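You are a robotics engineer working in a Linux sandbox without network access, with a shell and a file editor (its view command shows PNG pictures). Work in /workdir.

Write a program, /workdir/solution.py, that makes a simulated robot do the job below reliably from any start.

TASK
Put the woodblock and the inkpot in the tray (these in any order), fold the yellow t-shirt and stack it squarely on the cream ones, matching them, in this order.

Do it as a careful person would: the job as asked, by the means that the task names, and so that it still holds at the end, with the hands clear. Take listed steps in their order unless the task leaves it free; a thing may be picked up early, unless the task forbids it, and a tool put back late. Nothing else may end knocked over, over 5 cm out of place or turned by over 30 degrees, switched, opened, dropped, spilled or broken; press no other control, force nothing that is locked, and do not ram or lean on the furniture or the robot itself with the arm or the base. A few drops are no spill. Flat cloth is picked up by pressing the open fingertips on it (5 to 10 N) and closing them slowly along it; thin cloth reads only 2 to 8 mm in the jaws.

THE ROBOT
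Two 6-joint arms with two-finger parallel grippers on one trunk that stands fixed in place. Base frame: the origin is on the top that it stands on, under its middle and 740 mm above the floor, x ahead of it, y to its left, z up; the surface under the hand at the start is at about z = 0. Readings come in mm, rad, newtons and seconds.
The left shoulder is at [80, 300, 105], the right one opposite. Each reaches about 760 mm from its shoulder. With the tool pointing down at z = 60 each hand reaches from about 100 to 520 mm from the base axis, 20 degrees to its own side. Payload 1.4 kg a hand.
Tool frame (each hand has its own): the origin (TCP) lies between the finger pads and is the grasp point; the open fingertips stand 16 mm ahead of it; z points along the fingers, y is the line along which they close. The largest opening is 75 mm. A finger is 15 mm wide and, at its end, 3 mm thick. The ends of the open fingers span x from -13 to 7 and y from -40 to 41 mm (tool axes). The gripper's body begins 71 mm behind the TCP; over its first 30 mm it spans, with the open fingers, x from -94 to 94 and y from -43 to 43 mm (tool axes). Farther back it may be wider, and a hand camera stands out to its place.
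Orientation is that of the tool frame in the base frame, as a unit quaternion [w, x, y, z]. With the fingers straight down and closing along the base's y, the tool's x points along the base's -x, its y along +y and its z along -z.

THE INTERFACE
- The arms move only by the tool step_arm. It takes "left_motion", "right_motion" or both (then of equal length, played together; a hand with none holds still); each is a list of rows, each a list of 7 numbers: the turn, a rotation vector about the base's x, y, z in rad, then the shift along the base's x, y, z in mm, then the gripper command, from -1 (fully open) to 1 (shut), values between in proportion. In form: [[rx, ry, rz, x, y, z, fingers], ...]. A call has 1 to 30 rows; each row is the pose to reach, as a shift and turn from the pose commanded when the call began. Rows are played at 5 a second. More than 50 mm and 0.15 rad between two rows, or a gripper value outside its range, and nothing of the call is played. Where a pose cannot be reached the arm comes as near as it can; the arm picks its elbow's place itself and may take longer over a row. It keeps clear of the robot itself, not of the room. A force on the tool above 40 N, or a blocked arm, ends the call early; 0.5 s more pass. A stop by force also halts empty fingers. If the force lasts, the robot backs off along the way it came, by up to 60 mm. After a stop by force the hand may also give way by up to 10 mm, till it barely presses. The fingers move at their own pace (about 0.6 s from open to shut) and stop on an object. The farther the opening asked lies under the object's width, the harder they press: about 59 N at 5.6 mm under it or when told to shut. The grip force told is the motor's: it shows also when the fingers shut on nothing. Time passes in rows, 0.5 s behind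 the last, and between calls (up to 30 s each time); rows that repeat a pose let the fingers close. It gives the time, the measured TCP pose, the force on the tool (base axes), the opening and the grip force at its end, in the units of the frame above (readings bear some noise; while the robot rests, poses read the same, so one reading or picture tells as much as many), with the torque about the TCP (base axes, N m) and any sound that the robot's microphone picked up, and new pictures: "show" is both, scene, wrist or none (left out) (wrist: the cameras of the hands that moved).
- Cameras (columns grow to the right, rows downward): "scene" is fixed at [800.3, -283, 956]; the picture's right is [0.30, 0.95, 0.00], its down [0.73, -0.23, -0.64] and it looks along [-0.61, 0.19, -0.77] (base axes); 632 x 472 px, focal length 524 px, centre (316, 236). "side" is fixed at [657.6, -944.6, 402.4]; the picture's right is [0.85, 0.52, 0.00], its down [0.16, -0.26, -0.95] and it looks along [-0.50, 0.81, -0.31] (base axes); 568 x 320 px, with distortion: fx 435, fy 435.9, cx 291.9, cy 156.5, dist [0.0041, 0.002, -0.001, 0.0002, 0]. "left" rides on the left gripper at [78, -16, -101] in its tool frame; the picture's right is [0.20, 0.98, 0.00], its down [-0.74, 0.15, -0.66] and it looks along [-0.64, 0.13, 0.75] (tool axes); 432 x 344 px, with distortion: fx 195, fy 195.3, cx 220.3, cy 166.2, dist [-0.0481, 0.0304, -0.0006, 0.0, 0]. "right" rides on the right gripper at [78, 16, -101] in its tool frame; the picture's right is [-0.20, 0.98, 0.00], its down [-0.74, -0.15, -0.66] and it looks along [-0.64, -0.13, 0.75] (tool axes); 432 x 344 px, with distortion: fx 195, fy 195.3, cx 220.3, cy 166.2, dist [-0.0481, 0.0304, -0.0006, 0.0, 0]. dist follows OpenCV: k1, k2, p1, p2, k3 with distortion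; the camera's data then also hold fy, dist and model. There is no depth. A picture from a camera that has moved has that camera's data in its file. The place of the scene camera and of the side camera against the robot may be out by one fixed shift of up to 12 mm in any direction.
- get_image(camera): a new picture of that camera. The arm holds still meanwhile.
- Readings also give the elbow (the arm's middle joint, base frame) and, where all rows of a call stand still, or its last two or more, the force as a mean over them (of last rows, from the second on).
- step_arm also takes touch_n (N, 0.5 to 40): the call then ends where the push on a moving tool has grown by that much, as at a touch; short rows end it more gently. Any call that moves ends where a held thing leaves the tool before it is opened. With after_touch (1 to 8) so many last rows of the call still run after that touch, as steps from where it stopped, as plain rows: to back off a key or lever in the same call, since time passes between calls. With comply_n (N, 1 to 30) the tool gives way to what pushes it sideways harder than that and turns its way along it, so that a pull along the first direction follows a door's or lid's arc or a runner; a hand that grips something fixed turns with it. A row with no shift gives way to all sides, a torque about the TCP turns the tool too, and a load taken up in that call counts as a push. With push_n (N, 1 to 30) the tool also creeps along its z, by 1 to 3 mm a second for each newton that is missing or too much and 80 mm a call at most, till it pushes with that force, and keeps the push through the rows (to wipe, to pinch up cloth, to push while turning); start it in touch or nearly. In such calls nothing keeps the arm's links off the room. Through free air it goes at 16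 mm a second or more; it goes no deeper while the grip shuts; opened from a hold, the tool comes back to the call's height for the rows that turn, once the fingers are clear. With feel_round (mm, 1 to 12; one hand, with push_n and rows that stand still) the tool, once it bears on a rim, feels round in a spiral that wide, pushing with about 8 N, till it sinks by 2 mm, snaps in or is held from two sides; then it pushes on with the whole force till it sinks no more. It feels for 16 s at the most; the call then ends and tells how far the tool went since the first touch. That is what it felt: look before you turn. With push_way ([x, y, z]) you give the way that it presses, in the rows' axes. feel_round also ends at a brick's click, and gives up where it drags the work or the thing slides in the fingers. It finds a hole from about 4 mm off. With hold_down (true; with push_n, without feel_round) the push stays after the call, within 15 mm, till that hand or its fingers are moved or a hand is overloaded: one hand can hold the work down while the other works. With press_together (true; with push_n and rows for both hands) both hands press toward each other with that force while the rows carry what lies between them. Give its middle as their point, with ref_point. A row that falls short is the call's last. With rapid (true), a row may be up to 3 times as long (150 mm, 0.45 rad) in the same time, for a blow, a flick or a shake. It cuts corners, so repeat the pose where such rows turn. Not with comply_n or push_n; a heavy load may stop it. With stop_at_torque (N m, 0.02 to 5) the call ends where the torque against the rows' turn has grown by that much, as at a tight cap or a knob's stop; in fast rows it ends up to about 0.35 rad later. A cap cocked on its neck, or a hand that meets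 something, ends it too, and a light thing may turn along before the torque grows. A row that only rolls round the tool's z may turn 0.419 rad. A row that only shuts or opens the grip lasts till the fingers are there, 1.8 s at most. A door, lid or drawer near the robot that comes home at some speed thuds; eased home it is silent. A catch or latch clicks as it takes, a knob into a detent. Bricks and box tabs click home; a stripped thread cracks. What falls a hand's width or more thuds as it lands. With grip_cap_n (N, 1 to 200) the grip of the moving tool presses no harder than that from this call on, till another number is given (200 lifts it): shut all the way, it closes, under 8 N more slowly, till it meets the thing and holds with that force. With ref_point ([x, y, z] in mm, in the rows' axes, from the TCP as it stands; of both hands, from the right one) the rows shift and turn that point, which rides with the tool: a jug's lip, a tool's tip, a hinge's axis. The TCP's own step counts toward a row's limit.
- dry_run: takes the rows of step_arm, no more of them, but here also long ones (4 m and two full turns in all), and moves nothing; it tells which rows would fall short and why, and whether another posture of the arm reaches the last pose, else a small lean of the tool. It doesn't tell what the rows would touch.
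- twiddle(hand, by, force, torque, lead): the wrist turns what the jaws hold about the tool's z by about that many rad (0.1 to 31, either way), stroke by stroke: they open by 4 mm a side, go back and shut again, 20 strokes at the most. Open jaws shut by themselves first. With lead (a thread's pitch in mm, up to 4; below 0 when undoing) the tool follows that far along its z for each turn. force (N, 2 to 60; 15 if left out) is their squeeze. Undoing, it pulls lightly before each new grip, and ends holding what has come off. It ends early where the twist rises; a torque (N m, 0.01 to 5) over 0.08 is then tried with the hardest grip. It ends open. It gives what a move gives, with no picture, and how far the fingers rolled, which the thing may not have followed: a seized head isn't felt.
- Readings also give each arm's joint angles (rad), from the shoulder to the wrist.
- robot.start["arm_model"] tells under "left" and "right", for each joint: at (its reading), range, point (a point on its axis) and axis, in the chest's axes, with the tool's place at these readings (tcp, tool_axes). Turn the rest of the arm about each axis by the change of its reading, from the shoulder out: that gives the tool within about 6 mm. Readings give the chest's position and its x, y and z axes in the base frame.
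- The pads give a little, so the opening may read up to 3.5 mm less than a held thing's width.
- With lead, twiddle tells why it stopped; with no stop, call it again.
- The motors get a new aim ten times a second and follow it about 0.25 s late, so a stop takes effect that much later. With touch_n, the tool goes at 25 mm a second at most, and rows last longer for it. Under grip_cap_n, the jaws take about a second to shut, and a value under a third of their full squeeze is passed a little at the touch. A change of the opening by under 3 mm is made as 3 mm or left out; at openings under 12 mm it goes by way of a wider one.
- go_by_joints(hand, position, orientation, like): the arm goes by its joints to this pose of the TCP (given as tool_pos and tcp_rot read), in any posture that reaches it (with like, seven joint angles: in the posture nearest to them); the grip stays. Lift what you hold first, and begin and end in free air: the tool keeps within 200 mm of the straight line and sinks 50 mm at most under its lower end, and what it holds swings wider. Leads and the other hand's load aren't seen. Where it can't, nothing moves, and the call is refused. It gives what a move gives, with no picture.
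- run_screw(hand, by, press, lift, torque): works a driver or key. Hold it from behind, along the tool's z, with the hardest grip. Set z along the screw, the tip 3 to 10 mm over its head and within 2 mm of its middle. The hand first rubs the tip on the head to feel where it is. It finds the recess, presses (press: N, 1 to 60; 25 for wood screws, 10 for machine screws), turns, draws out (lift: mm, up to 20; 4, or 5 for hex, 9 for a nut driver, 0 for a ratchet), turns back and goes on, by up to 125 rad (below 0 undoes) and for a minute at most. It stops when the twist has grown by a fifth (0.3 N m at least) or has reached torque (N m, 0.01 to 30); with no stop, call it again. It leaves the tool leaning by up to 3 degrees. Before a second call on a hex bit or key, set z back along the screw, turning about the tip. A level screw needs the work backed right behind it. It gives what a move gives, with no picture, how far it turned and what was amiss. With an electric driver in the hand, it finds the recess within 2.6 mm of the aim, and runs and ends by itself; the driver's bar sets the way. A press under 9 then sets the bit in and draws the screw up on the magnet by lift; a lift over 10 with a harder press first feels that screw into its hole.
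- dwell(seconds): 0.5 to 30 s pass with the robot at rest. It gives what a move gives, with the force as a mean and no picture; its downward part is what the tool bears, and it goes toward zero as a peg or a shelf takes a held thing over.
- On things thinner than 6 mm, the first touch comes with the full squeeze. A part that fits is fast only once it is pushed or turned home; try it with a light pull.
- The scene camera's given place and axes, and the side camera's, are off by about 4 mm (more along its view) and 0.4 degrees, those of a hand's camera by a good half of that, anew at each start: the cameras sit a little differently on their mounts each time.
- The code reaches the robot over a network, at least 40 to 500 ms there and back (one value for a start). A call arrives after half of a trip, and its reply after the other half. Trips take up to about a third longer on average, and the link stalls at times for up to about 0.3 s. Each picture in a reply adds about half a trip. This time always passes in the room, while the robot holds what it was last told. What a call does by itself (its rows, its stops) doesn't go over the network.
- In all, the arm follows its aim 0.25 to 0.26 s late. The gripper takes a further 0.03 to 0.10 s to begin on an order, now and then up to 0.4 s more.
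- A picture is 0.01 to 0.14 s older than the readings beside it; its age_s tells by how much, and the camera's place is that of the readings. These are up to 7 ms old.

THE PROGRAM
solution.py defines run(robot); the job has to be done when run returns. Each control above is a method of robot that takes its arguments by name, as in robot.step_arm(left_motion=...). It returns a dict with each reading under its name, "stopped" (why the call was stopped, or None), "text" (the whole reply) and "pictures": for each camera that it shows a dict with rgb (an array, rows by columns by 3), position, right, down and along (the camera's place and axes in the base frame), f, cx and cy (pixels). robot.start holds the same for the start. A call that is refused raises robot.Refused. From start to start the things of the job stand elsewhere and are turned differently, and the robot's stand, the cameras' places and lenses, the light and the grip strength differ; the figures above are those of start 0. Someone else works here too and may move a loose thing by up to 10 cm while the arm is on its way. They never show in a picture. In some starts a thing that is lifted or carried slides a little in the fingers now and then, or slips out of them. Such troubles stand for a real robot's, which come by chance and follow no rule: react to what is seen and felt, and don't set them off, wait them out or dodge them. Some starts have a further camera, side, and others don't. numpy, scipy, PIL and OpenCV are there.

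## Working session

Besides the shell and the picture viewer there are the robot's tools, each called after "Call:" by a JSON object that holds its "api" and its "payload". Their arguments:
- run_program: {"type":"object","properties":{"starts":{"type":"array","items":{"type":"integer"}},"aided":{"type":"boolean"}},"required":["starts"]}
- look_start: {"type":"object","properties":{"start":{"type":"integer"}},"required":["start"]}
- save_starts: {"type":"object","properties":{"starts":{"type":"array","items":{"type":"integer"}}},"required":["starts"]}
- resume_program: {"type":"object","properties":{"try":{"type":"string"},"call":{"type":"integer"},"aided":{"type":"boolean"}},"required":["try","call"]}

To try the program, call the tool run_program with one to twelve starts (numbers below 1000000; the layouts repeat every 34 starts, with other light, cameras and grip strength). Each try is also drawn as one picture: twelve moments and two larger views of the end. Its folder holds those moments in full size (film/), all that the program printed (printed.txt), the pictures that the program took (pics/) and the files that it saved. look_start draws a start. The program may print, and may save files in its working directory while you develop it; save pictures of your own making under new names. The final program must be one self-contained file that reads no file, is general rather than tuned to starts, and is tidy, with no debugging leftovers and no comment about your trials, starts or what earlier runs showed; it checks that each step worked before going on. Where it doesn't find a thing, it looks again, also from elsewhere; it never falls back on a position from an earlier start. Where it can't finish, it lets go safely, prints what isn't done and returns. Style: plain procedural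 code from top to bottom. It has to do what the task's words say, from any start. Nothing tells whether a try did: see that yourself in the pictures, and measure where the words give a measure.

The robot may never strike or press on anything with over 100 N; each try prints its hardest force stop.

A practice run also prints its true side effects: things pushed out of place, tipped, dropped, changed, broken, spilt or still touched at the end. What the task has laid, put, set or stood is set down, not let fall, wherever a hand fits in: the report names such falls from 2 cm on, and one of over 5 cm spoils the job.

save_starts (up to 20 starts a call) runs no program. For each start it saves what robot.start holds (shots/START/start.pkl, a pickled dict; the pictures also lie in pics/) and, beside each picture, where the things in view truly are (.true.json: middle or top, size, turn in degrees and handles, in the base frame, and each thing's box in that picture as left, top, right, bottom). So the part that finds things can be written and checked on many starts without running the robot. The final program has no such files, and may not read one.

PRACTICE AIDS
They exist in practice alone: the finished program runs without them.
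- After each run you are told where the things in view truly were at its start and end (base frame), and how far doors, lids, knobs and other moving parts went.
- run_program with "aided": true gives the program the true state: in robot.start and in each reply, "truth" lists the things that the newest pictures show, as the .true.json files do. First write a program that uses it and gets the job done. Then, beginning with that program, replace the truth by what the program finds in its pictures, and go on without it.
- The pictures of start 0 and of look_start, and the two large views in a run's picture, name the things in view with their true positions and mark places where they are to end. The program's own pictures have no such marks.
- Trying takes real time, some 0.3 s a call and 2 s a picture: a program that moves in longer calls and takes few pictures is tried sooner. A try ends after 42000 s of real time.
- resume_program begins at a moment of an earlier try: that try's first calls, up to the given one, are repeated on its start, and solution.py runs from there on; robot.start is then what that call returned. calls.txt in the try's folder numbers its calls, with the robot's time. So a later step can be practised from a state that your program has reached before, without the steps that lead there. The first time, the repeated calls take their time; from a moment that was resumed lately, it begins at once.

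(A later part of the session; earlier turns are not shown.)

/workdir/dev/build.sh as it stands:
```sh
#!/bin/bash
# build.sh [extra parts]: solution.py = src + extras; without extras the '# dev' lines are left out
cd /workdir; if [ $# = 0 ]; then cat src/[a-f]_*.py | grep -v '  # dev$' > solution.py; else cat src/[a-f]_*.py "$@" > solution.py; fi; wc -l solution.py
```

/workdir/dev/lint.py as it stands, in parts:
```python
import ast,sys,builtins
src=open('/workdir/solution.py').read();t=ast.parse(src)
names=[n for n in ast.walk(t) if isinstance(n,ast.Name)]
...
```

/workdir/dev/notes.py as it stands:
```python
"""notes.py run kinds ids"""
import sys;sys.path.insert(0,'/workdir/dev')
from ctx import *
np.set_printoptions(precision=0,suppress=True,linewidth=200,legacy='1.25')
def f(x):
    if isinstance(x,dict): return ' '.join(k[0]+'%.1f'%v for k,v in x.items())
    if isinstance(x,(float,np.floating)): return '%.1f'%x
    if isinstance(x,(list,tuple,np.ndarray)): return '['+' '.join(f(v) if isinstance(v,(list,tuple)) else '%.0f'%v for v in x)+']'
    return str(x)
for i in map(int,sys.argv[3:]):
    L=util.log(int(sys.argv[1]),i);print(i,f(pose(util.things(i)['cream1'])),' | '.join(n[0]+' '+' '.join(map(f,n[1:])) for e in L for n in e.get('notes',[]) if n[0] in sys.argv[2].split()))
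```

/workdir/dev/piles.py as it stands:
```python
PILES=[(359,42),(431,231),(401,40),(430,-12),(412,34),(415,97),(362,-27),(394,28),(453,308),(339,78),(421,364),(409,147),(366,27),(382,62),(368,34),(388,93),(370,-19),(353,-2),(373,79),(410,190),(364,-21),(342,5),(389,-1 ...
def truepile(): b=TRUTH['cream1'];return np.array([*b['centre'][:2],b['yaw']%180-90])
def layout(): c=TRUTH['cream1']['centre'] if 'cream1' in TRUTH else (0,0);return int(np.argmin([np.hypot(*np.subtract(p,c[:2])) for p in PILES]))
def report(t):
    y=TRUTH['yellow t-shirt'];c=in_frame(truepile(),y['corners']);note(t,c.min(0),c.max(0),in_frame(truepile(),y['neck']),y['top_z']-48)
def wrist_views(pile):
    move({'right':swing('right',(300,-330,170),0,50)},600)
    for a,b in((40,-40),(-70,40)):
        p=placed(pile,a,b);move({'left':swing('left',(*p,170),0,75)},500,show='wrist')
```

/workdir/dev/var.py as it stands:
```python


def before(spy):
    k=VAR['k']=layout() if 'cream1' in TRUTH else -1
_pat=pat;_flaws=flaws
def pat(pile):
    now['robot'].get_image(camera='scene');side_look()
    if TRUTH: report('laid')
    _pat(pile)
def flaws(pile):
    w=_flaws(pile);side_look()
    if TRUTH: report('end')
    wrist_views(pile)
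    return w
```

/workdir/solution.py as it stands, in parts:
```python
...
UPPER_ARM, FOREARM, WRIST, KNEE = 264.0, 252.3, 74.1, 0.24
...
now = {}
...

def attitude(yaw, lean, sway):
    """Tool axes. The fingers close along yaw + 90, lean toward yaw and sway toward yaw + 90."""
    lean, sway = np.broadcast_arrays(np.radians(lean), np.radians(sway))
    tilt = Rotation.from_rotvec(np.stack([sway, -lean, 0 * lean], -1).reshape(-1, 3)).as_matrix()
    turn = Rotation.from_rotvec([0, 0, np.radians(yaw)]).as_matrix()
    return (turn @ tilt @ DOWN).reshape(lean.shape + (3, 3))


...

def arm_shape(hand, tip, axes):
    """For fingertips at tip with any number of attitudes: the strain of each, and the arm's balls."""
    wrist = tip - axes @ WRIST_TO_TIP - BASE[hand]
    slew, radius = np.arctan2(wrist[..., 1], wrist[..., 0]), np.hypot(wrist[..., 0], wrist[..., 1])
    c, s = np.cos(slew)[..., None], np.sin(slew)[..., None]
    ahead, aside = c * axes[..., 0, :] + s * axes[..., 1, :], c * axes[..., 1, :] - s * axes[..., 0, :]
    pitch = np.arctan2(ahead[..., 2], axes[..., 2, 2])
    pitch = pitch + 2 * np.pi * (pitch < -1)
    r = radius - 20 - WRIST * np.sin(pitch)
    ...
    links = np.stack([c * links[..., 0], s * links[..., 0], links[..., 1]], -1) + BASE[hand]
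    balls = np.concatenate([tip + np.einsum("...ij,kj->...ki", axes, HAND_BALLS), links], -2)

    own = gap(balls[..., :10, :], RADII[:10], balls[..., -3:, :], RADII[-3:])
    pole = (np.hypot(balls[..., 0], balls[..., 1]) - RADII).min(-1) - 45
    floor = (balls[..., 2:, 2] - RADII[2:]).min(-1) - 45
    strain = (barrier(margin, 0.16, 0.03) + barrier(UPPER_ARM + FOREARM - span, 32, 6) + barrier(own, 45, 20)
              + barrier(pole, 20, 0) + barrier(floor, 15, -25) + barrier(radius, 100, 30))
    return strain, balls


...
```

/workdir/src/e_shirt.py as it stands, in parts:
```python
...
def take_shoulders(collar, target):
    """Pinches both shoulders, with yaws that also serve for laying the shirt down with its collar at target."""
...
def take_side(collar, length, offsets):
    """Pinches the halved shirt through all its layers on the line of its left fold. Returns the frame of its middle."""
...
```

```bash
cd /workdir; cat > /tmp/a.py <<'E'
import numpy as np
src=open('/workdir/solution.py').read().replace("    return strain, balls\n","    now['parts']=dict(margin=margin,span=UPPER_ARM+FOREARM-span,own=own,pole=pole,floor=floor,radius=radius,j=joints)\n    return strain, balls\n")
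g={};exec(src,g);np.set_printoptions(precision=2,suppress=True)
for tip in([160,-98,485],[175,-92,485],[190,-95,485]):
  for yaw in(-75,-65,-55,-45,100):
    A=g['attitude'](yaw,g['LEANS'][:,None],g['SWAYS']);s=g['arm_shape']('right',np.array(tip,float),A)[0];i=np.unravel_index(s.argmin(),s.shape)
    print(tip,yaw,g['LEANS'][i[0]],g['SWAYS'][i[1]],s[i].round(2),{k:np.round(v[i],2) for k,v in g['now']['parts'].items()})
E
python3 /tmp/a.py | sed 's/np.float64//g'
```

```text
[160, -98, 485] -75 -45.0 40.0 13.1 {'margin': (-0.09), 'span': (33.11), 'own': (189.21), 'pole': (94.43), 'floor': (14.0), 'radius': (58.08), 'j': array([ 0.6 , -0.4 ,  0.96,  1.59, -0.43,  2.15])}
[160, -98, 485] -65 -45.0 50.0 0.44 {'margin': (0.1), 'span': (54.75), 'own': (200.24), 'pole': (105.47), 'floor': (14.0), 'radius': (64.55), 'j': array([ 0.38, -0.49,  1.17,  1.43, -0.71,  1.93])}
[160, -98, 485] -55 -45.0 60.0 0.1 {'margin': (0.25), 'span': (80.2), 'own': (212.18), 'pole': (121.72), 'floor': (14.0), 'radius': (78.44), 'j': array([ 0.22, -0.57,  1.37,  1.25, -0.98,  1.8 ])}
[160, -98, 485] -45 -45.0 65.0 0.0 {'margin': (0.31), 'span': (87.2), 'own': (213.36), 'pole': (134.07), 'floor': (14.0), 'radius': (103.78), 'j': array([ 0.14, -0.53,  1.42,  1.23, -1.2 ,  1.66])}
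[160, -98, 485] 100 45.0 -75.0 0.0 {'margin': (0.18), 'span': (88.91), 'own': (169.24), 'pole': (37.83), 'floor': (14.0), 'radius': (127.56), 'j': array([ 2.07, -0.5 ,  1.43,  0.85,  1.35, -0.83])}
[175, -92, 485] -75 -45.0 40.0 9.8 {'margin': (-0.06), 'span': (32.85), 'own': (192.74), 'pole': (97.33), 'floor': (14.0), 'radius': (73.93), 'j': array([ 0.55, -0.37,  0.96,  1.57, -0.47,  2.12])}
[175, -92, 485] -65 -45.0 50.0 0.14 {'margin': (0.13), 'span': (55.14), 'own': (205.4), 'pole': (106.84), 'floor': (14.0), 'radius': (80.7), 'j': array([ 0.38, -0.46,  1.17,  1.4 , -0.71,  1.93])}
[175, -92, 485] -55 -45.0 60.0 0.01 {'margin': (0.23), 'span': (81.37), 'own': (219.05), 'pole': (122.12), 'floor': (14.0), 'radius': (94.43), 'j': array([ 0.25, -0.54,  1.38,  1.19, -0.95,  1.83])}
[175, -92, 485] -45 -45.0 65.0 0.0 {'margin': (0.36), 'span': (88.79), 'own': (219.08), 'pole': (141.44), 'floor': (14.0), 'radius': (119.54), 'j': array([ 0.17, -0.5 ,  1.43,  1.15, -1.17,  1.7 ])}
[175, -92, 485] 100 35.0 -75.0 0.0 {'margin': (0.23), 'span': (55.43), 'own': (167.33), 'pole': (26.66), 'floor': (14.0), 'radius': (148.42), 'j': array([ 1.94, -0.32,  1.18,  1.21,  1.3 , -0.66])}
[190, -95, 485] -75 -45.0 45.0 6.3 {'margin': (-0.02), 'span': (45.74), 'own': (203.33), 'pole': (103.38), 'floor': (14.0), 'radius': (77.27), 'j': array([ 0.48, -0.43,  1.09,  1.44, -0.5 ,  2.08])}
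[190, -95, 485] -65 -40.0 55.0 0.09 {'margin': (0.15), 'span': (58.13), 'own': (214.17), 'pole': (103.14), 'floor': (14.0), 'radius': (80.9), 'j': array([ 0.4 , -0.48,  1.2 ,  1.33, -0.61,  1.91])}
[190, -95, 485] -55 -45.0 60.0 0.0 {'margin': (0.28), 'span': (78.02), 'own': (218.98), 'pole': (131.7), 'floor': (14.0), 'radius': (108.43), 'j': array([ 0.19, -0.49,  1.35,  1.21, -1.01,  1.78])}
[190, -95, 485] -45 -45.0 65.0 0.0 {'margin': (0.33), 'span': (83.83), 'own': (218.53), 'pole': (151.01), 'floor': (14.0), 'radius': (133.91), 'j': array([ 0.13, -0.44,  1.4 ,  1.18, -1.21,  1.65])}
[190, -95, 485] 100 30.0 -75.0 0.0 {'margin': (0.26), 'span': (47.76), 'own': (172.27), 'pole': (21.39), 'floor': (14.0), 'radius': (152.25), 'j': array([ 1.85, -0.28,  1.11,  1.28,  1.25, -0.67])}
```

```bash
cd /workdir; cp -r src dev/src021; dev/build.sh dev/spy.py dev/piles.py dev/var.py
```

```text
1277 solution.py
```

Call:
{"api": "run_program", "payload": {"starts": [315,327,313,320,328,330,311,329,309,319,323,339], "aided": true}}

```text
start 315: the program ran to its end; ended at 147 s after 63 calls; force stops 0; side effects: none; picture: runs/021_start315/film.png
truly, at the start (base frame, mm): woodblock middle [424.0, 279.0, 10.0], turned -105.0 degrees; tray top [147.0, 53.0, 10.0], turned 97.0 degrees; inkpot middle [286.0, 262.0, 20.0], turned -96.0 degrees; yellow t-shirt middle [160.0, -522.0, 32.0], its own corners (two of the hem, then the upper outer ends) [[235.0, -546.0, 1.0], [165.0, -528.0, 1.0], [150.0, -412.0, 1.0], [182.0, -613.0, 1.0]], the middle of its top edge [90.0, -470.0, 5.0], 20% lying open; folded cream t-shirt middle [339.0, 78.0, 37.0], turned 97.0 degrees; folded cream t-shirt middle [330.0, 71.0, 16.0], turned 96.0 degrees; stock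 board middle [276.0, 68.0, 3.0], turned 97.0 degrees; tray middle [147.0, 53.0, 17.0], turned 97.0 degrees; address label middle [165.0, 665.0, 75.0], turned 90.0 degrees
truly, at the end (base frame, mm): woodblock middle [145.0, 87.0, 20.0], turned -173.0 degrees; tray top [147.0, 53.0, 10.0], turned 97.0 degrees; inkpot middle [149.0, 10.0, 30.0], turned -78.0 degrees; yellow t-shirt middle [353.0, 76.0, 61.0], its own corners (two of the hem, then the upper outer ends) [[262.0, 64.0, 49.0], [301.0, 51.0, 66.0], [300.0, 42.0, 55.0], [352.0, 126.0, 49.0]], the middle of its top edge [243.0, 63.0, 52.0], 27% lying open; folded cream t-shirt middle [340.0, 77.0, 37.0], turned 97.0 degrees; stock board middle [277.0, 68.0, 3.0], turned 97.0 degrees; folded cream t-shirt middle [331.0, 70.0, 16.0], turned 96.0 degrees; tray middle [147.0, 53.0, 17.0], turned 97.0 degrees

start 327: the program ran to its end; ended at 161 s after 68 calls; force stops 1, the hardest at 62 N; side effects: none; picture: runs/021_start327/film.png
truly, at the start (base frame, mm): woodblock middle [433.0, 279.0, 10.0], turned -105.0 degrees; tray top [150.0, -19.0, 10.0], turned 96.0 degrees; inkpot middle [282.0, 274.0, 20.0], turned -77.0 degrees; yellow t-shirt middle [148.0, -576.0, 32.0], its own corners (two of the hem, then the upper outer ends) [[227.0, -576.0, 1.0], [154.0, -580.0, 1.0], [103.0, -475.0, 1.0], [198.0, -656.0, 1.0]], the middle of its top edge [65.0, -550.0, 5.0], 20% lying open; folded cream t-shirt middle [342.0, 5.0, 37.0], turned 97.0 degrees; folded cream t-shirt middle [333.0, -3.0, 16.0], turned 96.0 degrees; stock board middle [279.0, -5.0, 3.0], turned 96.0 degrees; purple block middle [300.0, 605.0, 12.0], turned -178.0 degrees; tray middle [150.0, -19.0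, 17.0], turned 96.0 degrees; address label middle [165.0, 665.0, 75.0], turned 90.0 degrees
truly, at the end (base frame, mm): woodblock middle [144.0, 17.0, 20.0], turned -172.0 degrees; inkpot middle [152.0, -57.0, 30.0], turned -55.0 degrees; yellow t-shirt middle [348.0, 9.0, 60.0], its own corners (two of the hem, then the upper outer ends) [[271.0, -5.0, 49.0], [286.0, 22.0, 49.0], [344.0, 64.0, 55.0], [318.0, 21.0, 53.0]], the middle of its top edge [230.0, -8.0, 49.0], 30% lying open; folded cream t-shirt middle [341.0, 8.0, 37.0], turned 95.0 degrees; folded cream t-shirt middle [334.0, 29.0, 16.0], turned 90.0 degrees; stock board middle [276.0, 1.0, 3.0], turned 96.0 degrees; tray middle [148.0, -16.0, 17.0], turned 96.0 degrees
STOP take_shoulders.hover stopped in row 12 (left hand): the force on the tool passed its limit at 62 N (the readings are from after the stop); the commanded pose is now the measured one []

start 313: the program ran to its end; ended at 155 s after 65 calls; force stops 0; side effects: none; picture: runs/021_start313/film.png
truly, at the start (base frame, mm): woodblock middle [472.0, 314.0, 10.0], turned -93.0 degrees; tray top [201.0, 31.0, 10.0], turned 88.0 degrees; inkpot middle [328.0, 274.0, 20.0], turned -104.0 degrees; yellow t-shirt middle [213.0, -518.0, 32.0], its own corners (two of the hem, then the upper outer ends) [[291.0, -501.0, 1.0], [221.0, -520.0, 1.0], [150.0, -427.0, 1.0], [279.0, -585.0, 1.0]], the middle of its top edge [127.0, -508.0, 5.0], 20% lying open; folded cream t-shirt middle [394.0, 28.0, 37.0], turned 89.0 degrees; folded cream t-shirt middle [387.0, 28.0, 16.0], turned 88.0 degrees; stock board middle [331.0, 28.0, 3.0], turned 88.0 degrees; tray middle [201.0, 31.0, 17.0], turned 88.0 degrees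; purple block middle [350.0, 655.0, 12.0], turned -178.0 degrees
truly, at the end (base frame, mm): woodblock middle [206.0, 68.0, 20.0], turned 178.0 degrees; tray top [201.0, 31.0, 10.0], turned 88.0 degrees; inkpot middle [200.0, -11.0, 30.0], turned -101.0 degrees; yellow t-shirt middle [421.0, 34.0, 58.0], its own corners (two of the hem, then the upper outer ends) [[337.0, 51.0, 49.0], [360.0, 51.0, 52.0], [420.0, 16.0, 63.0], [454.0, 50.0, 49.0]], the middle of its top edge [304.0, 20.0, 52.0], 27% lying open; folded cream t-shirt middle [395.0, 26.0, 37.0], turned 88.0 degrees; stock board middle [331.0, 27.0, 3.0], turned 88.0 degrees; folded cream t-shirt middle [387.0, 27.0, 16.0], turned 87.0 degrees; tray middle [201.0, 31.0, 17.0], turned 88.0 degrees
STOP take_side.let_go None ['right hand out of reach, approached as far as the arm can: row 4 (row 4: the arm would meet the other arm; short by 4.0 ']

start 320: the program ran to its end; ended at 127 s after 60 calls; force stops 0; side effects: none; picture: runs/021_start320/film.png
truly, at the start (base frame, mm): woodblock middle [413.0, 316.0, 10.0], turned -69.0 degrees; tray top [179.0, 75.0, 10.0], turned 77.0 degrees; inkpot middle [343.0, 276.0, 20.0], turned -111.0 degrees; yellow t-shirt middle [213.0, -529.0, 32.0], its own corners (two of the hem, then the upper outer ends) [[292.0, -524.0, 1.0], [220.0, -533.0, 1.0], [162.0, -431.0, 1.0], [269.0, -606.0, 1.0]], the middle of its top edge [129.0, -508.0, 5.0], 21% lying open; folded cream t-shirt middle [368.0, 34.0, 37.0], turned 78.0 degrees; folded cream t-shirt middle [362.0, 38.0, 16.0], turned 76.0 degrees; stock board middle [306.0, 46.0, 3.0], turned 77.0 degrees; tray middle [179.0, 75.0, 17.0], turned 77.0 degrees; purple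 block middle [350.0, 655.0, 12.0], turned -178.0 degrees
truly, at the end (base frame, mm): woodblock middle [192.0, 114.0, 20.0], turned -11.0 degrees; tray top [179.0, 75.0, 10.0], turned 77.0 degrees; inkpot middle [175.0, 35.0, 30.0], turned -118.0 degrees; yellow t-shirt middle [369.0, 42.0, 59.0], its own corners (two of the hem, then the upper outer ends) [[305.0, 60.0, 58.0], [318.0, 73.0, 59.0], [376.0, 56.0, 60.0], [344.0, 69.0, 49.0]], the middle of its top edge [252.0, 67.0, 32.0], 30% lying open; folded cream t-shirt middle [369.0, 33.0, 37.0], turned 77.0 degrees; stock board middle [306.0, 45.0, 3.0], turned 77.0 degrees; folded cream t-shirt middle [362.0, 38.0, 16.0], turned 76.0 degrees; tray middle [179.0, 75.0, 17.0], turned 77.0 degrees

start 328: the program ran to its end; ended at 126 s after 62 calls; force stops 0; side effects: none; picture: runs/021_start328/film.png
truly, at the start (base frame, mm): woodblock middle [478.0, 219.0, 10.0], turned -89.0 degrees; tray top [202.0, 34.0, 10.0], turned 75.0 degrees; inkpot middle [326.0, 237.0, 20.0], turned -102.0 degrees; yellow t-shirt middle [189.0, -551.0, 32.0], its own corners (two of the hem, then the upper outer ends) [[267.0, -567.0, 1.0], [194.0, -557.0, 1.0], [166.0, -443.0, 1.0], [223.0, -639.0, 1.0]], the middle of its top edge [113.0, -509.0, 5.0], 21% lying open; purple block middle [350.0, 555.0, 12.0], turned -178.0 degrees; folded cream t-shirt middle [389.0, -15.0, 37.0], turned 75.0 degrees; folded cream t-shirt middle [383.0, -12.0, 16.0], turned 74.0 degrees; stock board middle [327.0, 0.0, 3.0], turned 75.0 degrees; tray middle [202.0, 34.0, 17.0], turned 75.0 degrees; address label middle [215.0, 615.0, 75.0], turned 90.0 degrees; label feeder middle [189.0, 615.0, 38.0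], turned 90.0 degrees
truly, at the end (base frame, mm): woodblock middle [207.0, 71.0, 20.0], turned -14.0 degrees; tray top [202.0, 34.0, 10.0], turned 75.0 degrees; inkpot middle [193.0, -7.0, 30.0], turned -102.0 degrees; yellow t-shirt middle [391.0, -17.0, 60.0], its own corners (two of the hem, then the upper outer ends) [[305.0, -27.0, 57.0], [340.0, -8.0, 58.0], [402.0, 16.0, 56.0], [379.0, 10.0, 48.0]], the middle of its top edge [276.0, 27.0, 43.0], 30% lying open; folded cream t-shirt middle [389.0, -15.0, 37.0], turned 75.0 degrees; stock board middle [327.0, 0.0, 3.0], turned 75.0 degrees; folded cream t-shirt middle [383.0, -12.0, 16.0], turned 74.0 degrees; tray middle [202.0, 34.0, 17.0], turned 75.0 degrees
STOP halve.carry None ['right hand out of reach, approached as far as the arm can: row 16 (row 16: joint 6 at its end (1 is at the shoulder); sh']

start 330: the program ran to its end; ended at 215 s after 82 calls; force stops 0; side effects: none; picture: runs/021_start330/film.png
truly, at the start (base frame, mm): woodblock middle [450.0, 298.0, 10.0], turned -78.0 degrees; tray top [212.0, 78.0, 10.0], turned 96.0 degrees; inkpot middle [345.0, 315.0, 20.0], turned -99.0 degrees; yellow t-shirt middle [197.0, -521.0, 32.0], its own corners (two of the hem, then the upper outer ends) [[275.0, -529.0, 1.0], [203.0, -526.0, 1.0], [164.0, -415.0, 1.0], [238.0, -606.0, 1.0]], the middle of its top edge [118.0, -485.0, 5.0], 20% lying open; folded cream t-shirt middle [404.0, 100.0, 37.0], turned 97.0 degrees; folded cream t-shirt middle [395.0, 94.0, 16.0], turned 95.0 degrees; stock board middle [341.0, 92.0, 3.0], turned 96.0 degrees; tray middle [212.0, 78.0, 17.0], turned 96.0 degrees; purple block middle [350.0, 655.0, 12.0], turned -178.0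 degrees
truly, at the end (base frame, mm): woodblock middle [204.0, 118.0, 20.0], turned 1.0 degrees; tray top [202.0, 81.0, 10.0], turned 91.0 degrees; inkpot middle [206.0, 40.0, 30.0], turned -102.0 degrees; yellow t-shirt middle [453.0, 91.0, 55.0], its own corners (two of the hem, then the upper outer ends) [[440.0, 135.0, 52.0], [505.0, 80.0, 53.0], [422.0, 44.0, 53.0], [421.0, 135.0, 49.0]], the middle of its top edge [303.0, 99.0, 49.0], 30% lying open; address label middle [215.0, 715.0, 75.0], turned 90.0 degrees; label feeder middle [189.0, 715.0, 38.0], turned 90.0 degrees; tray middle [202.0, 81.0, 17.0], turned 91.0 degrees; purple block middle [350.0, 655.0, 12.0], turned -178.0 degrees; stock board middle [332.0, 89.0, 3.0], turned 91.0 degrees; folded cream t-shirt middle [395.0, 91.0, 37.0], turned 91.0 degrees; folded cream t-shirt middle [387.0, 89.0, 16.0], turned 90.0 degrees
Stopped: the shirt is not neat: its size is not that of the pile, its edges are not those of the pile. Not done: fold and stack the shirt.

start 311: the program ran to its end; ended at 159 s after 73 calls; force stops 0; side effects: none; picture: runs/021_start311/film.png
truly, at the start (base frame, mm): woodblock middle [424.0, 295.0, 10.0], turned -64.0 degrees; tray top [221.0, 92.0, 10.0], turned 91.0 degrees; inkpot middle [319.0, 304.0, 20.0], turned -113.0 degrees; yellow t-shirt middle [316.0, -449.0, 32.0], its own corners (two of the hem, then the upper outer ends) [[393.0, -428.0, 1.0], [323.0, -451.0, 1.0], [247.0, -362.0, 1.0], [385.0, -513.0, 1.0]], the middle of its top edge [230.0, -444.0, 5.0], 21% lying open; folded cream t-shirt middle [415.0, 97.0, 37.0], turned 91.0 degrees; folded cream t-shirt middle [406.0, 95.0, 16.0], turned 90.0 degrees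; stock board middle [351.0, 94.0, 3.0], turned 91.0 degrees; tray middle [221.0, 92.0, 17.0], turned 91.0 degrees
truly, at the end (base frame, mm): woodblock middle [236.0, 143.0, 20.0], turned -5.0 degrees; tray top [228.0, 99.0, 10.0], turned 83.0 degrees; inkpot middle [227.0, 61.0, 30.0], turned -122.0 degrees; yellow t-shirt middle [443.0, 77.0, 63.0], its own corners (two of the hem, then the upper outer ends) [[386.0, 113.0, 49.0], [390.0, 73.0, 68.0], [406.0, 31.0, 63.0], [410.0, 95.0, 50.0]], the middle of its top edge [315.0, 100.0, 49.0], 28% lying open; tray middle [228.0, 99.0, 17.0], turned 83.0 degrees; stock board middle [358.0, 86.0, 3.0], turned 82.0 degrees; folded cream t-shirt middle [421.0, 80.0, 37.0], turned 83.0 degrees; folded cream t-shirt middle [414.0, 85.0, 16.0], turned 82.0 degrees; purple block middle [350.0, 655.0, 12.0], turned -178.0 degrees; address label middle [215.0, 715.0, 75.0], turned 90.0 degrees; label feeder middle [189.0, 715.0, 38.0], turned 90.0 degrees

start 329: the program ran to its end; ended at 198 s after 83 calls; force stops 0; side effects: none; picture: runs/021_start329/film.png
truly, at the start (base frame, mm): woodblock middle [460.0, 314.0, 10.0], turned -82.0 degrees; tray top [241.0, 138.0, 10.0], turned 81.0 degrees; inkpot middle [365.0, 348.0, 20.0], turned -72.0 degrees; yellow t-shirt middle [273.0, -422.0, 32.0], its own corners (two of the hem, then the upper outer ends) [[352.0, -419.0, 1.0], [279.0, -426.0, 1.0], [225.0, -323.0, 1.0], [326.0, -500.0, 1.0]], the middle of its top edge [190.0, -398.0, 5.0], 20% lying open; folded cream t-shirt middle [433.0, 110.0, 37.0], turned 82.0 degrees; stock board middle [370.0, 117.0, 3.0], turned 81.0 degrees; folded cream t-shirt middle [426.0, 116.0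, 16.0], turned 80.0 degrees; tray middle [241.0, 138.0, 17.0], turned 81.0 degrees; purple block middle [400.0, 705.0, 12.0], turned -178.0 degrees
truly, at the end (base frame, mm): woodblock middle [254.0, 183.0, 20.0], turned -11.0 degrees; tray top [245.0, 141.0, 10.0], turned 78.0 degrees; inkpot middle [239.0, 105.0, 30.0], turned -94.0 degrees; yellow t-shirt middle [442.0, 115.0, 59.0], its own corners (two of the hem, then the upper outer ends) [[338.0, 135.0, 49.0], [377.0, 129.0, 49.0], [434.0, 89.0, 65.0], [445.0, 130.0, 48.0]], the middle of its top edge [325.0, 130.0, 54.0], 28% lying open; tray middle [245.0, 141.0, 17.0], turned 78.0 degrees; stock board middle [374.0, 122.0, 3.0], turned 78.0 degrees; folded cream t-shirt middle [437.0, 111.0, 37.0], turned 78.0 degrees; folded cream t-shirt middle [430.0, 116.0, 16.0], turned 77.0 degrees

start 309: the program ran to its end; ended at 153 s after 64 calls; force stops 0; side effects: none; picture: runs/021_start309/film.png
truly, at the start (base frame, mm): woodblock middle [469.0, 236.0, 10.0], turned -113.0 degrees; tray top [239.0, 18.0, 10.0], turned 80.0 degrees; inkpot middle [377.0, 233.0, 20.0], turned -76.0 degrees; yellow t-shirt middle [362.0, -516.0, 32.0], its own corners (two of the hem, then the upper outer ends) [[441.0, -526.0, 1.0], [368.0, -521.0, 1.0], [332.0, -409.0, 1.0], [402.0, -601.0, 1.0]], the middle of its top edge [284.0, -478.0, 5.0], 21% lying open; folded cream t-shirt middle [430.0, -12.0, 37.0], turned 81.0 degrees; folded cream t-shirt middle [423.0, -6.0, 16.0], turned 80.0 degrees; stock board middle [367.0, -4.0, 3.0], turned 80.0 degrees; purple block middle [400.0, 605.0, 12.0], turned -178.0 degrees; tray middle [239.0, 18.0, 17.0], turned 80.0 degrees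; address label middle [265.0, 665.0, 75.0], turned 90.0 degrees; label feeder middle [239.0, 665.0, 38.0], turned 90.0 degrees
truly, at the end (base frame, mm): woodblock middle [245.0, 58.0, 20.0], turned 173.0 degrees; tray top [239.0, 18.0, 10.0], turned 80.0 degrees; inkpot middle [235.0, -22.0, 30.0], turned -71.0 degrees; yellow t-shirt middle [442.0, -11.0, 60.0], its own corners (two of the hem, then the upper outer ends) [[379.0, 10.0, 58.0], [379.0, 30.0, 61.0], [415.0, -42.0, 57.0], [389.0, 23.0, 48.0]], the middle of its top edge [326.0, 15.0, 49.0], 28% lying open; folded cream t-shirt middle [433.0, -13.0, 37.0], turned 81.0 degrees; stock board middle [368.0, -4.0, 3.0], turned 80.0 degrees; folded cream t-shirt middle [425.0, -6.0, 16.0], turned 80.0 degrees; tray middle [239.0, 18.0, 17.0], turned 80.0 degrees

start 319: the program ran to its end; ended at 203 s after 71 calls; force stops 0; side effects: none; picture: runs/021_start319/film.png
truly, at the start (base frame, mm): woodblock middle [413.0, 340.0, 10.0], turned -105.0 degrees; tray top [188.0, 64.0, 10.0], turned 89.0 degrees; inkpot middle [325.0, 303.0, 20.0], turned -126.0 degrees; yellow t-shirt middle [320.0, -493.0, 32.0], its own corners (two of the hem, then the upper outer ends) [[398.0, -508.0, 1.0], [325.0, -499.0, 1.0], [296.0, -385.0, 1.0], [354.0, -581.0, 1.0]], the middle of its top edge [244.0, -451.0, 5.0], 20% lying open; folded cream t-shirt middle [382.0, 62.0, 37.0], turned 89.0 degrees; folded cream t-shirt middle [374.0, 62.0, 16.0], turned 88.0 degrees; stock board middle [318.0, 61.0, 3.0], turned 89.0 degrees; tray middle [188.0, 64.0, 17.0], turned 89.0 degrees; purple block middle [350.0, 655.0, 12.0], turned -178.0 degrees
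truly, at the end (base frame, mm): woodblock middle [192.0, 103.0, 20.0], turned -179.0 degrees; tray top [189.0, 64.0, 10.0], turned 88.0 degrees; inkpot middle [188.0, 24.0, 30.0], turned -130.0 degrees; yellow t-shirt middle [402.0, 66.0, 58.0], its own corners (two of the hem, then the upper outer ends) [[308.0, 60.0, 49.0], [326.0, 61.0, 57.0], [385.0, 42.0, 62.0], [473.0, 97.0, 49.0]], the middle of its top edge [297.0, 52.0, 61.0], 28% lying open; folded cream t-shirt middle [383.0, 60.0, 37.0], turned 88.0 degrees; stock board middle [319.0, 61.0, 3.0], turned 88.0 degrees; folded cream t-shirt middle [375.0, 61.0, 16.0], turned 87.0 degrees; tray middle [189.0, 64.0, 17.0], turned 88.0 degrees
STOP take_side.hover None ['right hand out of reach, approached as far as the arm can: row 8 (row 8: the arm would meet the other arm; short by 49.0']

start 323: the program ran to its end; ended at 145 s after 60 calls; force stops 0; side effects: none; picture: runs/021_start323/film.png
truly, at the start (base frame, mm): woodblock middle [423.0, 232.0, 10.0], turned -113.0 degrees; tray top [160.0, -8.0, 10.0], turned 91.0 degrees; inkpot middle [297.0, 261.0, 20.0], turned -77.0 degrees; yellow t-shirt middle [195.0, -592.0, 32.0], its own corners (two of the hem, then the upper outer ends) [[272.0, -612.0, 1.0], [200.0, -598.0, 1.0], [179.0, -483.0, 1.0], [223.0, -682.0, 1.0]], the middle of its top edge [123.0, -544.0, 5.0], 21% lying open; folded cream t-shirt middle [353.0, -2.0, 37.0], turned 92.0 degrees; folded cream t-shirt middle [344.0, -4.0, 16.0], turned 90.0 degrees; stock board middle [290.0, -5.0, 3.0], turned 91.0 degrees; purple block middle [300.0, 605.0, 12.0], turned -178.0 degrees; tray middle [160.0, -8.0, 17.0], turned 91.0 degrees; address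 label middle [165.0, 665.0, 75.0], turned 90.0 degrees
truly, at the end (base frame, mm): woodblock middle [158.0, 36.0, 20.0], turned 180.0 degrees; tray top [160.0, -7.0, 10.0], turned 91.0 degrees; inkpot middle [161.0, -40.0, 30.0], turned -64.0 degrees; yellow t-shirt middle [354.0, 5.0, 60.0], its own corners (two of the hem, then the upper outer ends) [[256.0, 2.0, 49.0], [286.0, 3.0, 54.0], [355.0, -20.0, 67.0], [323.0, 35.0, 49.0]], the middle of its top edge [243.0, 5.0, 53.0], 26% lying open; folded cream t-shirt middle [354.0, -2.0, 37.0], turned 91.0 degrees; stock board middle [290.0, -5.0, 3.0], turned 91.0 degrees; folded cream t-shirt middle [345.0, -4.0, 16.0], turned 90.0 degrees; tray middle [160.0, -7.0, 17.0], turned 91.0 degrees

start 339: the program ran to its end; ended at 143 s after 63 calls; force stops 0; side effects: none; picture: runs/021_start339/film.png
truly, at the start (base frame, mm): woodblock middle [479.0, 221.0, 10.0], turned -113.0 degrees; tray top [208.0, 31.0, 10.0], turned 86.0 degrees; inkpot middle [378.0, 198.0, 20.0], turned -79.0 degrees; yellow t-shirt middle [240.0, -550.0, 32.0], its own corners (two of the hem, then the upper outer ends) [[316.0, -573.0, 1.0], [245.0, -556.0, 1.0], [228.0, -440.0, 1.0], [265.0, -641.0, 1.0]], the middle of its top edge [169.0, -500.0, 5.0], 21% lying open; purple block middle [350.0, 555.0, 12.0], turned -178.0 degrees; folded cream t-shirt middle [402.0, 20.0, 37.0], turned 87.0 degrees; folded cream t-shirt middle [394.0, 22.0, 16.0], turned 85.0 degrees; stock board middle [338.0, 22.0, 3.0], turned 86.0 degrees; tray middle [208.0, 31.0, 17.0], turned 86.0 degrees; address label middle [215.0, 615.0, 75.0], turned 90.0 degrees; label feeder middle [189.0, 615.0, 38.0], turned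 90.0 degrees
truly, at the end (base frame, mm): woodblock middle [213.0, 76.0, 20.0], turned 177.0 degrees; tray top [211.0, 29.0, 10.0], turned 86.0 degrees; inkpot middle [213.0, -2.0, 30.0], turned -62.0 degrees; yellow t-shirt middle [418.0, 18.0, 60.0], its own corners (two of the hem, then the upper outer ends) [[378.0, 62.0, 52.0], [333.0, 52.0, 49.0], [395.0, -18.0, 61.0], [410.0, 45.0, 49.0]], the middle of its top edge [292.0, 27.0, 49.0], 28% lying open; folded cream t-shirt middle [404.0, 19.0, 37.0], turned 86.0 degrees; stock board middle [340.0, 21.0, 3.0], turned 86.0 degrees; folded cream t-shirt middle [397.0, 21.0, 16.0], turned 85.0 degrees; tray middle [211.0, 29.0, 17.0], turned 86.0 degrees
```

```bash
cd /workdir
cat dev/fin.py; cat dev/t10.py; python3 dev/notes.py 021 "end outline held collar1 lengths" 315 327 313 320 328 330 311 329 309 319 323 339
```

```text
"""fin.py run ids(:k): scene crop, side crop, two wrist views of the finished stack"""
import sys;sys.path.insert(0,'/workdir/dev')
from ctx import *
run=int(sys.argv[1]);ims=[];labs=[]
for spec in sys.argv[2:]:
    i,k=map(int,(spec+':0').split(':')[:2]);L=util.log(run,i)
    ends=[n for n,e in enumerate(L) if any(x[0]=='end' for x in e.get('notes',[]))];n=ends[k]
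    P=[*[x for e in L[:n+1] for x in e['r'].get('truth') or [] if x['name'].startswith('folded') and x['centre'][2]>30][-1]['centre'][:2],55]
    sc=max(m for m in range(n+1) if 'scene' in L[m]['r']['cams']);ims.append(util.crop(pic(run,i,L,sc,'scene'),P,360,400));labs.append('%d'%i)
    if 'side' in L[n]['r']['cams']: ims.append(util.crop(pic(run,i,L,n,'side'),P,360,400))
    else: ims.append(np.zeros((400,400,3),np.uint8))
    labs.append('')
    for m in [m for m in range(n+1,len(L)) if 'left' in L[m]['r']['cams']][:2]:
        ims.append(pic(run,i,L,m,'left')['rgb'][...,::-1].copy());labs.append(L[m]['tag'])
mont(ims,'/workdir/pics/m.png',4,400,labs)
"""per start: after the drag, hang, halved (with the pinch points), side hang, laid"""
import sys;sys.path.insert(0,'/workdir/dev')
from t9 import *
ims=[];labs=[]
for spec in sys.argv[2:]:
    i,k=map(int,(spec+':0').split(':')[:2]);L=util.log(run,i);T0=None
    n=[n for n,e in enumerate(L) if any(x[0]=='lengths' for x in e.get('notes',[]))][k];col=[x for x in L[n]['notes'] if x[0]=='lengths'][0][2]
    hov=max(m for m in range(n) if L[m]['tag']=='take_shoulders.hover');c1=[x for e in L[:hov] for x in e.get('notes',[]) if x[0]=='collar1'][-1][2]
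    lift=min(m for m in range(hov,n) if L[m]['tag'] in('lay_down.carry','halve.carry'));at(g,run,i,lift-1);tips=[tip_of(h) for h in HANDS]
    at(g,run,i,max(m for m in range(hov) if 'scene' in L[m]['r']['cams']));im,px=top(look('scene'),placed(c1,90,0),220,4);line(im,px,c1,(0,0,255))
    for t in tips: cv2.circle(im,tuple(px(t)),3,(255,0,255),-1)
    ims.append(im);labs.append(str(i))
    at(g,run,i,lift);P=(tip_of('left')+tip_of('right'))/2-[0,0,200];ims.append(util.crop(now['pictures']['scene'],P,560,N));labs.append('')
    f=min([m for m in range(n,len(L)) if L[m]['tag']=='fold_sides.carry'] or [len(L)-1]);at(g,run,i,f-1);tips=[tip_of(h) for h in HANDS];w=[now[h+'_grip_width'] for h in HANDS]
    at(g,run,i,n);im,px=top(look('scene'),placed(col,110,0),220,tips[0][2]+5);line(im,px,col,(0,0,255))
    for t in tips: cv2.circle(im,tuple(px(t)),3,(255,0,255),-1)
    ims.append(im);labs.append('halved %.1f %.1f'%tuple(w))
    at(g,run,i,f);P=(tip_of('left')+tip_of('right'))/2-[0,0,160]
    ims.append(util.crop(now['pictures']['scene'],P,480,N) if 'scene' in now['pictures'] else im*0);labs.append('')
    m=[m for m in range(f,len(L)) if 'scene' in L[m]['r']['cams'] and L[m]['tag'].startswith(('flaws','straighten'))]
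    if m:
        T0=pose([x for e in L[:m[0]+1] for x in e['r'].get('truth') or [] if x['name'].startswith('folded') and x['centre'][2]>30][-1]);at(g,run,i,m[0]);im,px=top(look('scene'),T0,160,66);cv2.polylines(im,[px(np.array([placed(T0,*q) for q in SQUARE*[229,189]]))],True,(0,0,255),1)
    ims.append(im);labs.append('')
mont(ims,'/workdir/pics/m.png',5,320,labs)
315 [339 78 7] held r5.9 | collar1 2.9 [226 -162 -34] [225 -181 -25] | held l2.2 r1.7 | lengths [226 226 228] [218 13 7] | held l5.9 | held r3.2 | held r6.2 | outline [-110 -90] [111 95] 90.0 | end [-97 -82] [118 90] [-98 -2] 40.0
327 [342 5 7] held r2.5 | collar1 1.2 [227 -196 -27] [226 -201 -31] | held l0.0 r2.3 | held l2.1 | lengths [242 248 248] [223 -57 7] | held l5.5 | held r6.2 | outline [-123 -99] [114 100] 93.7 | end [-106 -104] [113 76] [-112 -6] 35.0
313 [394 28 -1] held r2.0 | collar1 1.3 [214 -187 -20] [225 -179 -26] | held l2.3 r2.7 | lengths [218 218 218] [265 -7 -0] | held l6.6 | held r2.7 | held r6.6 | outline [-99 -90] [113 102] 93.2 | end [-107 -81] [118 103] [-91 -9] 36.0
320 [368 34 -12] held r2.6 | collar1 1.4 [210 -173 -20] [224 -185 -23] | held l2.8 r2.3 | lengths [228 228 224] [235 17 -11] | held l3.4 | held r5.1 | outline [-120 -87] [97 99] 92.6 | end [-125 -86] [105 102] [-122 7] 32.0
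328 [389 -15 -15] held r4.1 | collar1 2.0 [207 -181 -23] [224 -205 -23] | held l2.7 r2.0 | lengths [238 234 234] [251 -28 -14] | held l3.7 | held r5.4 | outline [-109 -97] [103 96] 93.0 | end [-121 -88] [112 93] [-120 11] 33.0
330 [404 100 7] held r2.5 | collar1 2.0 [216 -199 -25] [224 -209 -22] | held l2.2 r2.5 | lengths [224 226 226] [271 -42 -2] | held l4.5 | held r3.1 | held r5.9 | outline [-96 -73] [162 107] 87.2 | end [-91 -79] [167 95] [-92 10] 33.0
311 [415 97 1] held r3.0 | collar1 1.5 [200 -227 -5] [223 -217 -12] | held l2.5 r2.3 | lengths [226 230 230] [275 -36 3] | held l4.2 | held r5.3 | outline [-105 -86] [116 84] 91.8 | end [-104 -78] [120 84] [-107 6] 53.0
329 [433 110 -8] held r2.0 | collar1 1.0 [190 -216 -13] [223 -215 -16] | held l2.5 r2.3 | lengths [212 216 216] [273 -29 -9] | held l5.9 | held r6.5 | outline [-122 -86] [101 93] 91.4 | end [-117 -78] [96 93] [-114 -6] 39.0
309 [430 -12 -9] held r3.0 | collar1 1.3 [232 -257 -4] [222 -245 -6] | held l2.9 r0.0 | held r2.7 | lengths [242 234 236] [307 -43 -9] | held l4.9 | held r6.3 | outline [-110 -83] [112 93] 94.9 | end [-112 -88] [118 94] [-110 11] 35.0
319 [382 62 -1] held r3.4 | collar1 1.6 [221 -202 -10] [222 -215 -6] | held l2.0 r2.2 | lengths [216 220 218] [252 34 -0] | held l7.2 | held r7.0 | outline [-96 -97] [124 99] 84.1 | end [-107 -90] [118 101] [-86 -11] 36.0
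323 [353 -2 2] held r3.2 | collar1 1.3 [213 -207 -22] [224 -215 -20] | held l2.0 r2.6 | lengths [216 220 220] [229 -48 2] | held l5.4 | held r7.0 | outline [-117 -82] [97 94] 93.9 | end [-107 -89] [99 93] [-111 9] 34.0
339 [402 20 -3] held r5.2 | collar1 1.7 [200 -175 -21] [223 -200 -14] | held l2.0 r2.6 | lengths [216 214 210] [268 -14 -4] | held l5.8 | held r4.9 | outline [-103 -81] [107 89] 96.2 | end [-113 -79] [112 89] [-112 0] 42.0
```

```bash
cd /workdir; python3 dev/t10.py 21 315 327 313 320 328 330; cp pics/m.png pics/a.png; python3 dev/t10.py 21 311 329 309 319 323 339; cp pics/m.png pics/b.png
```

```text
(no output)
```

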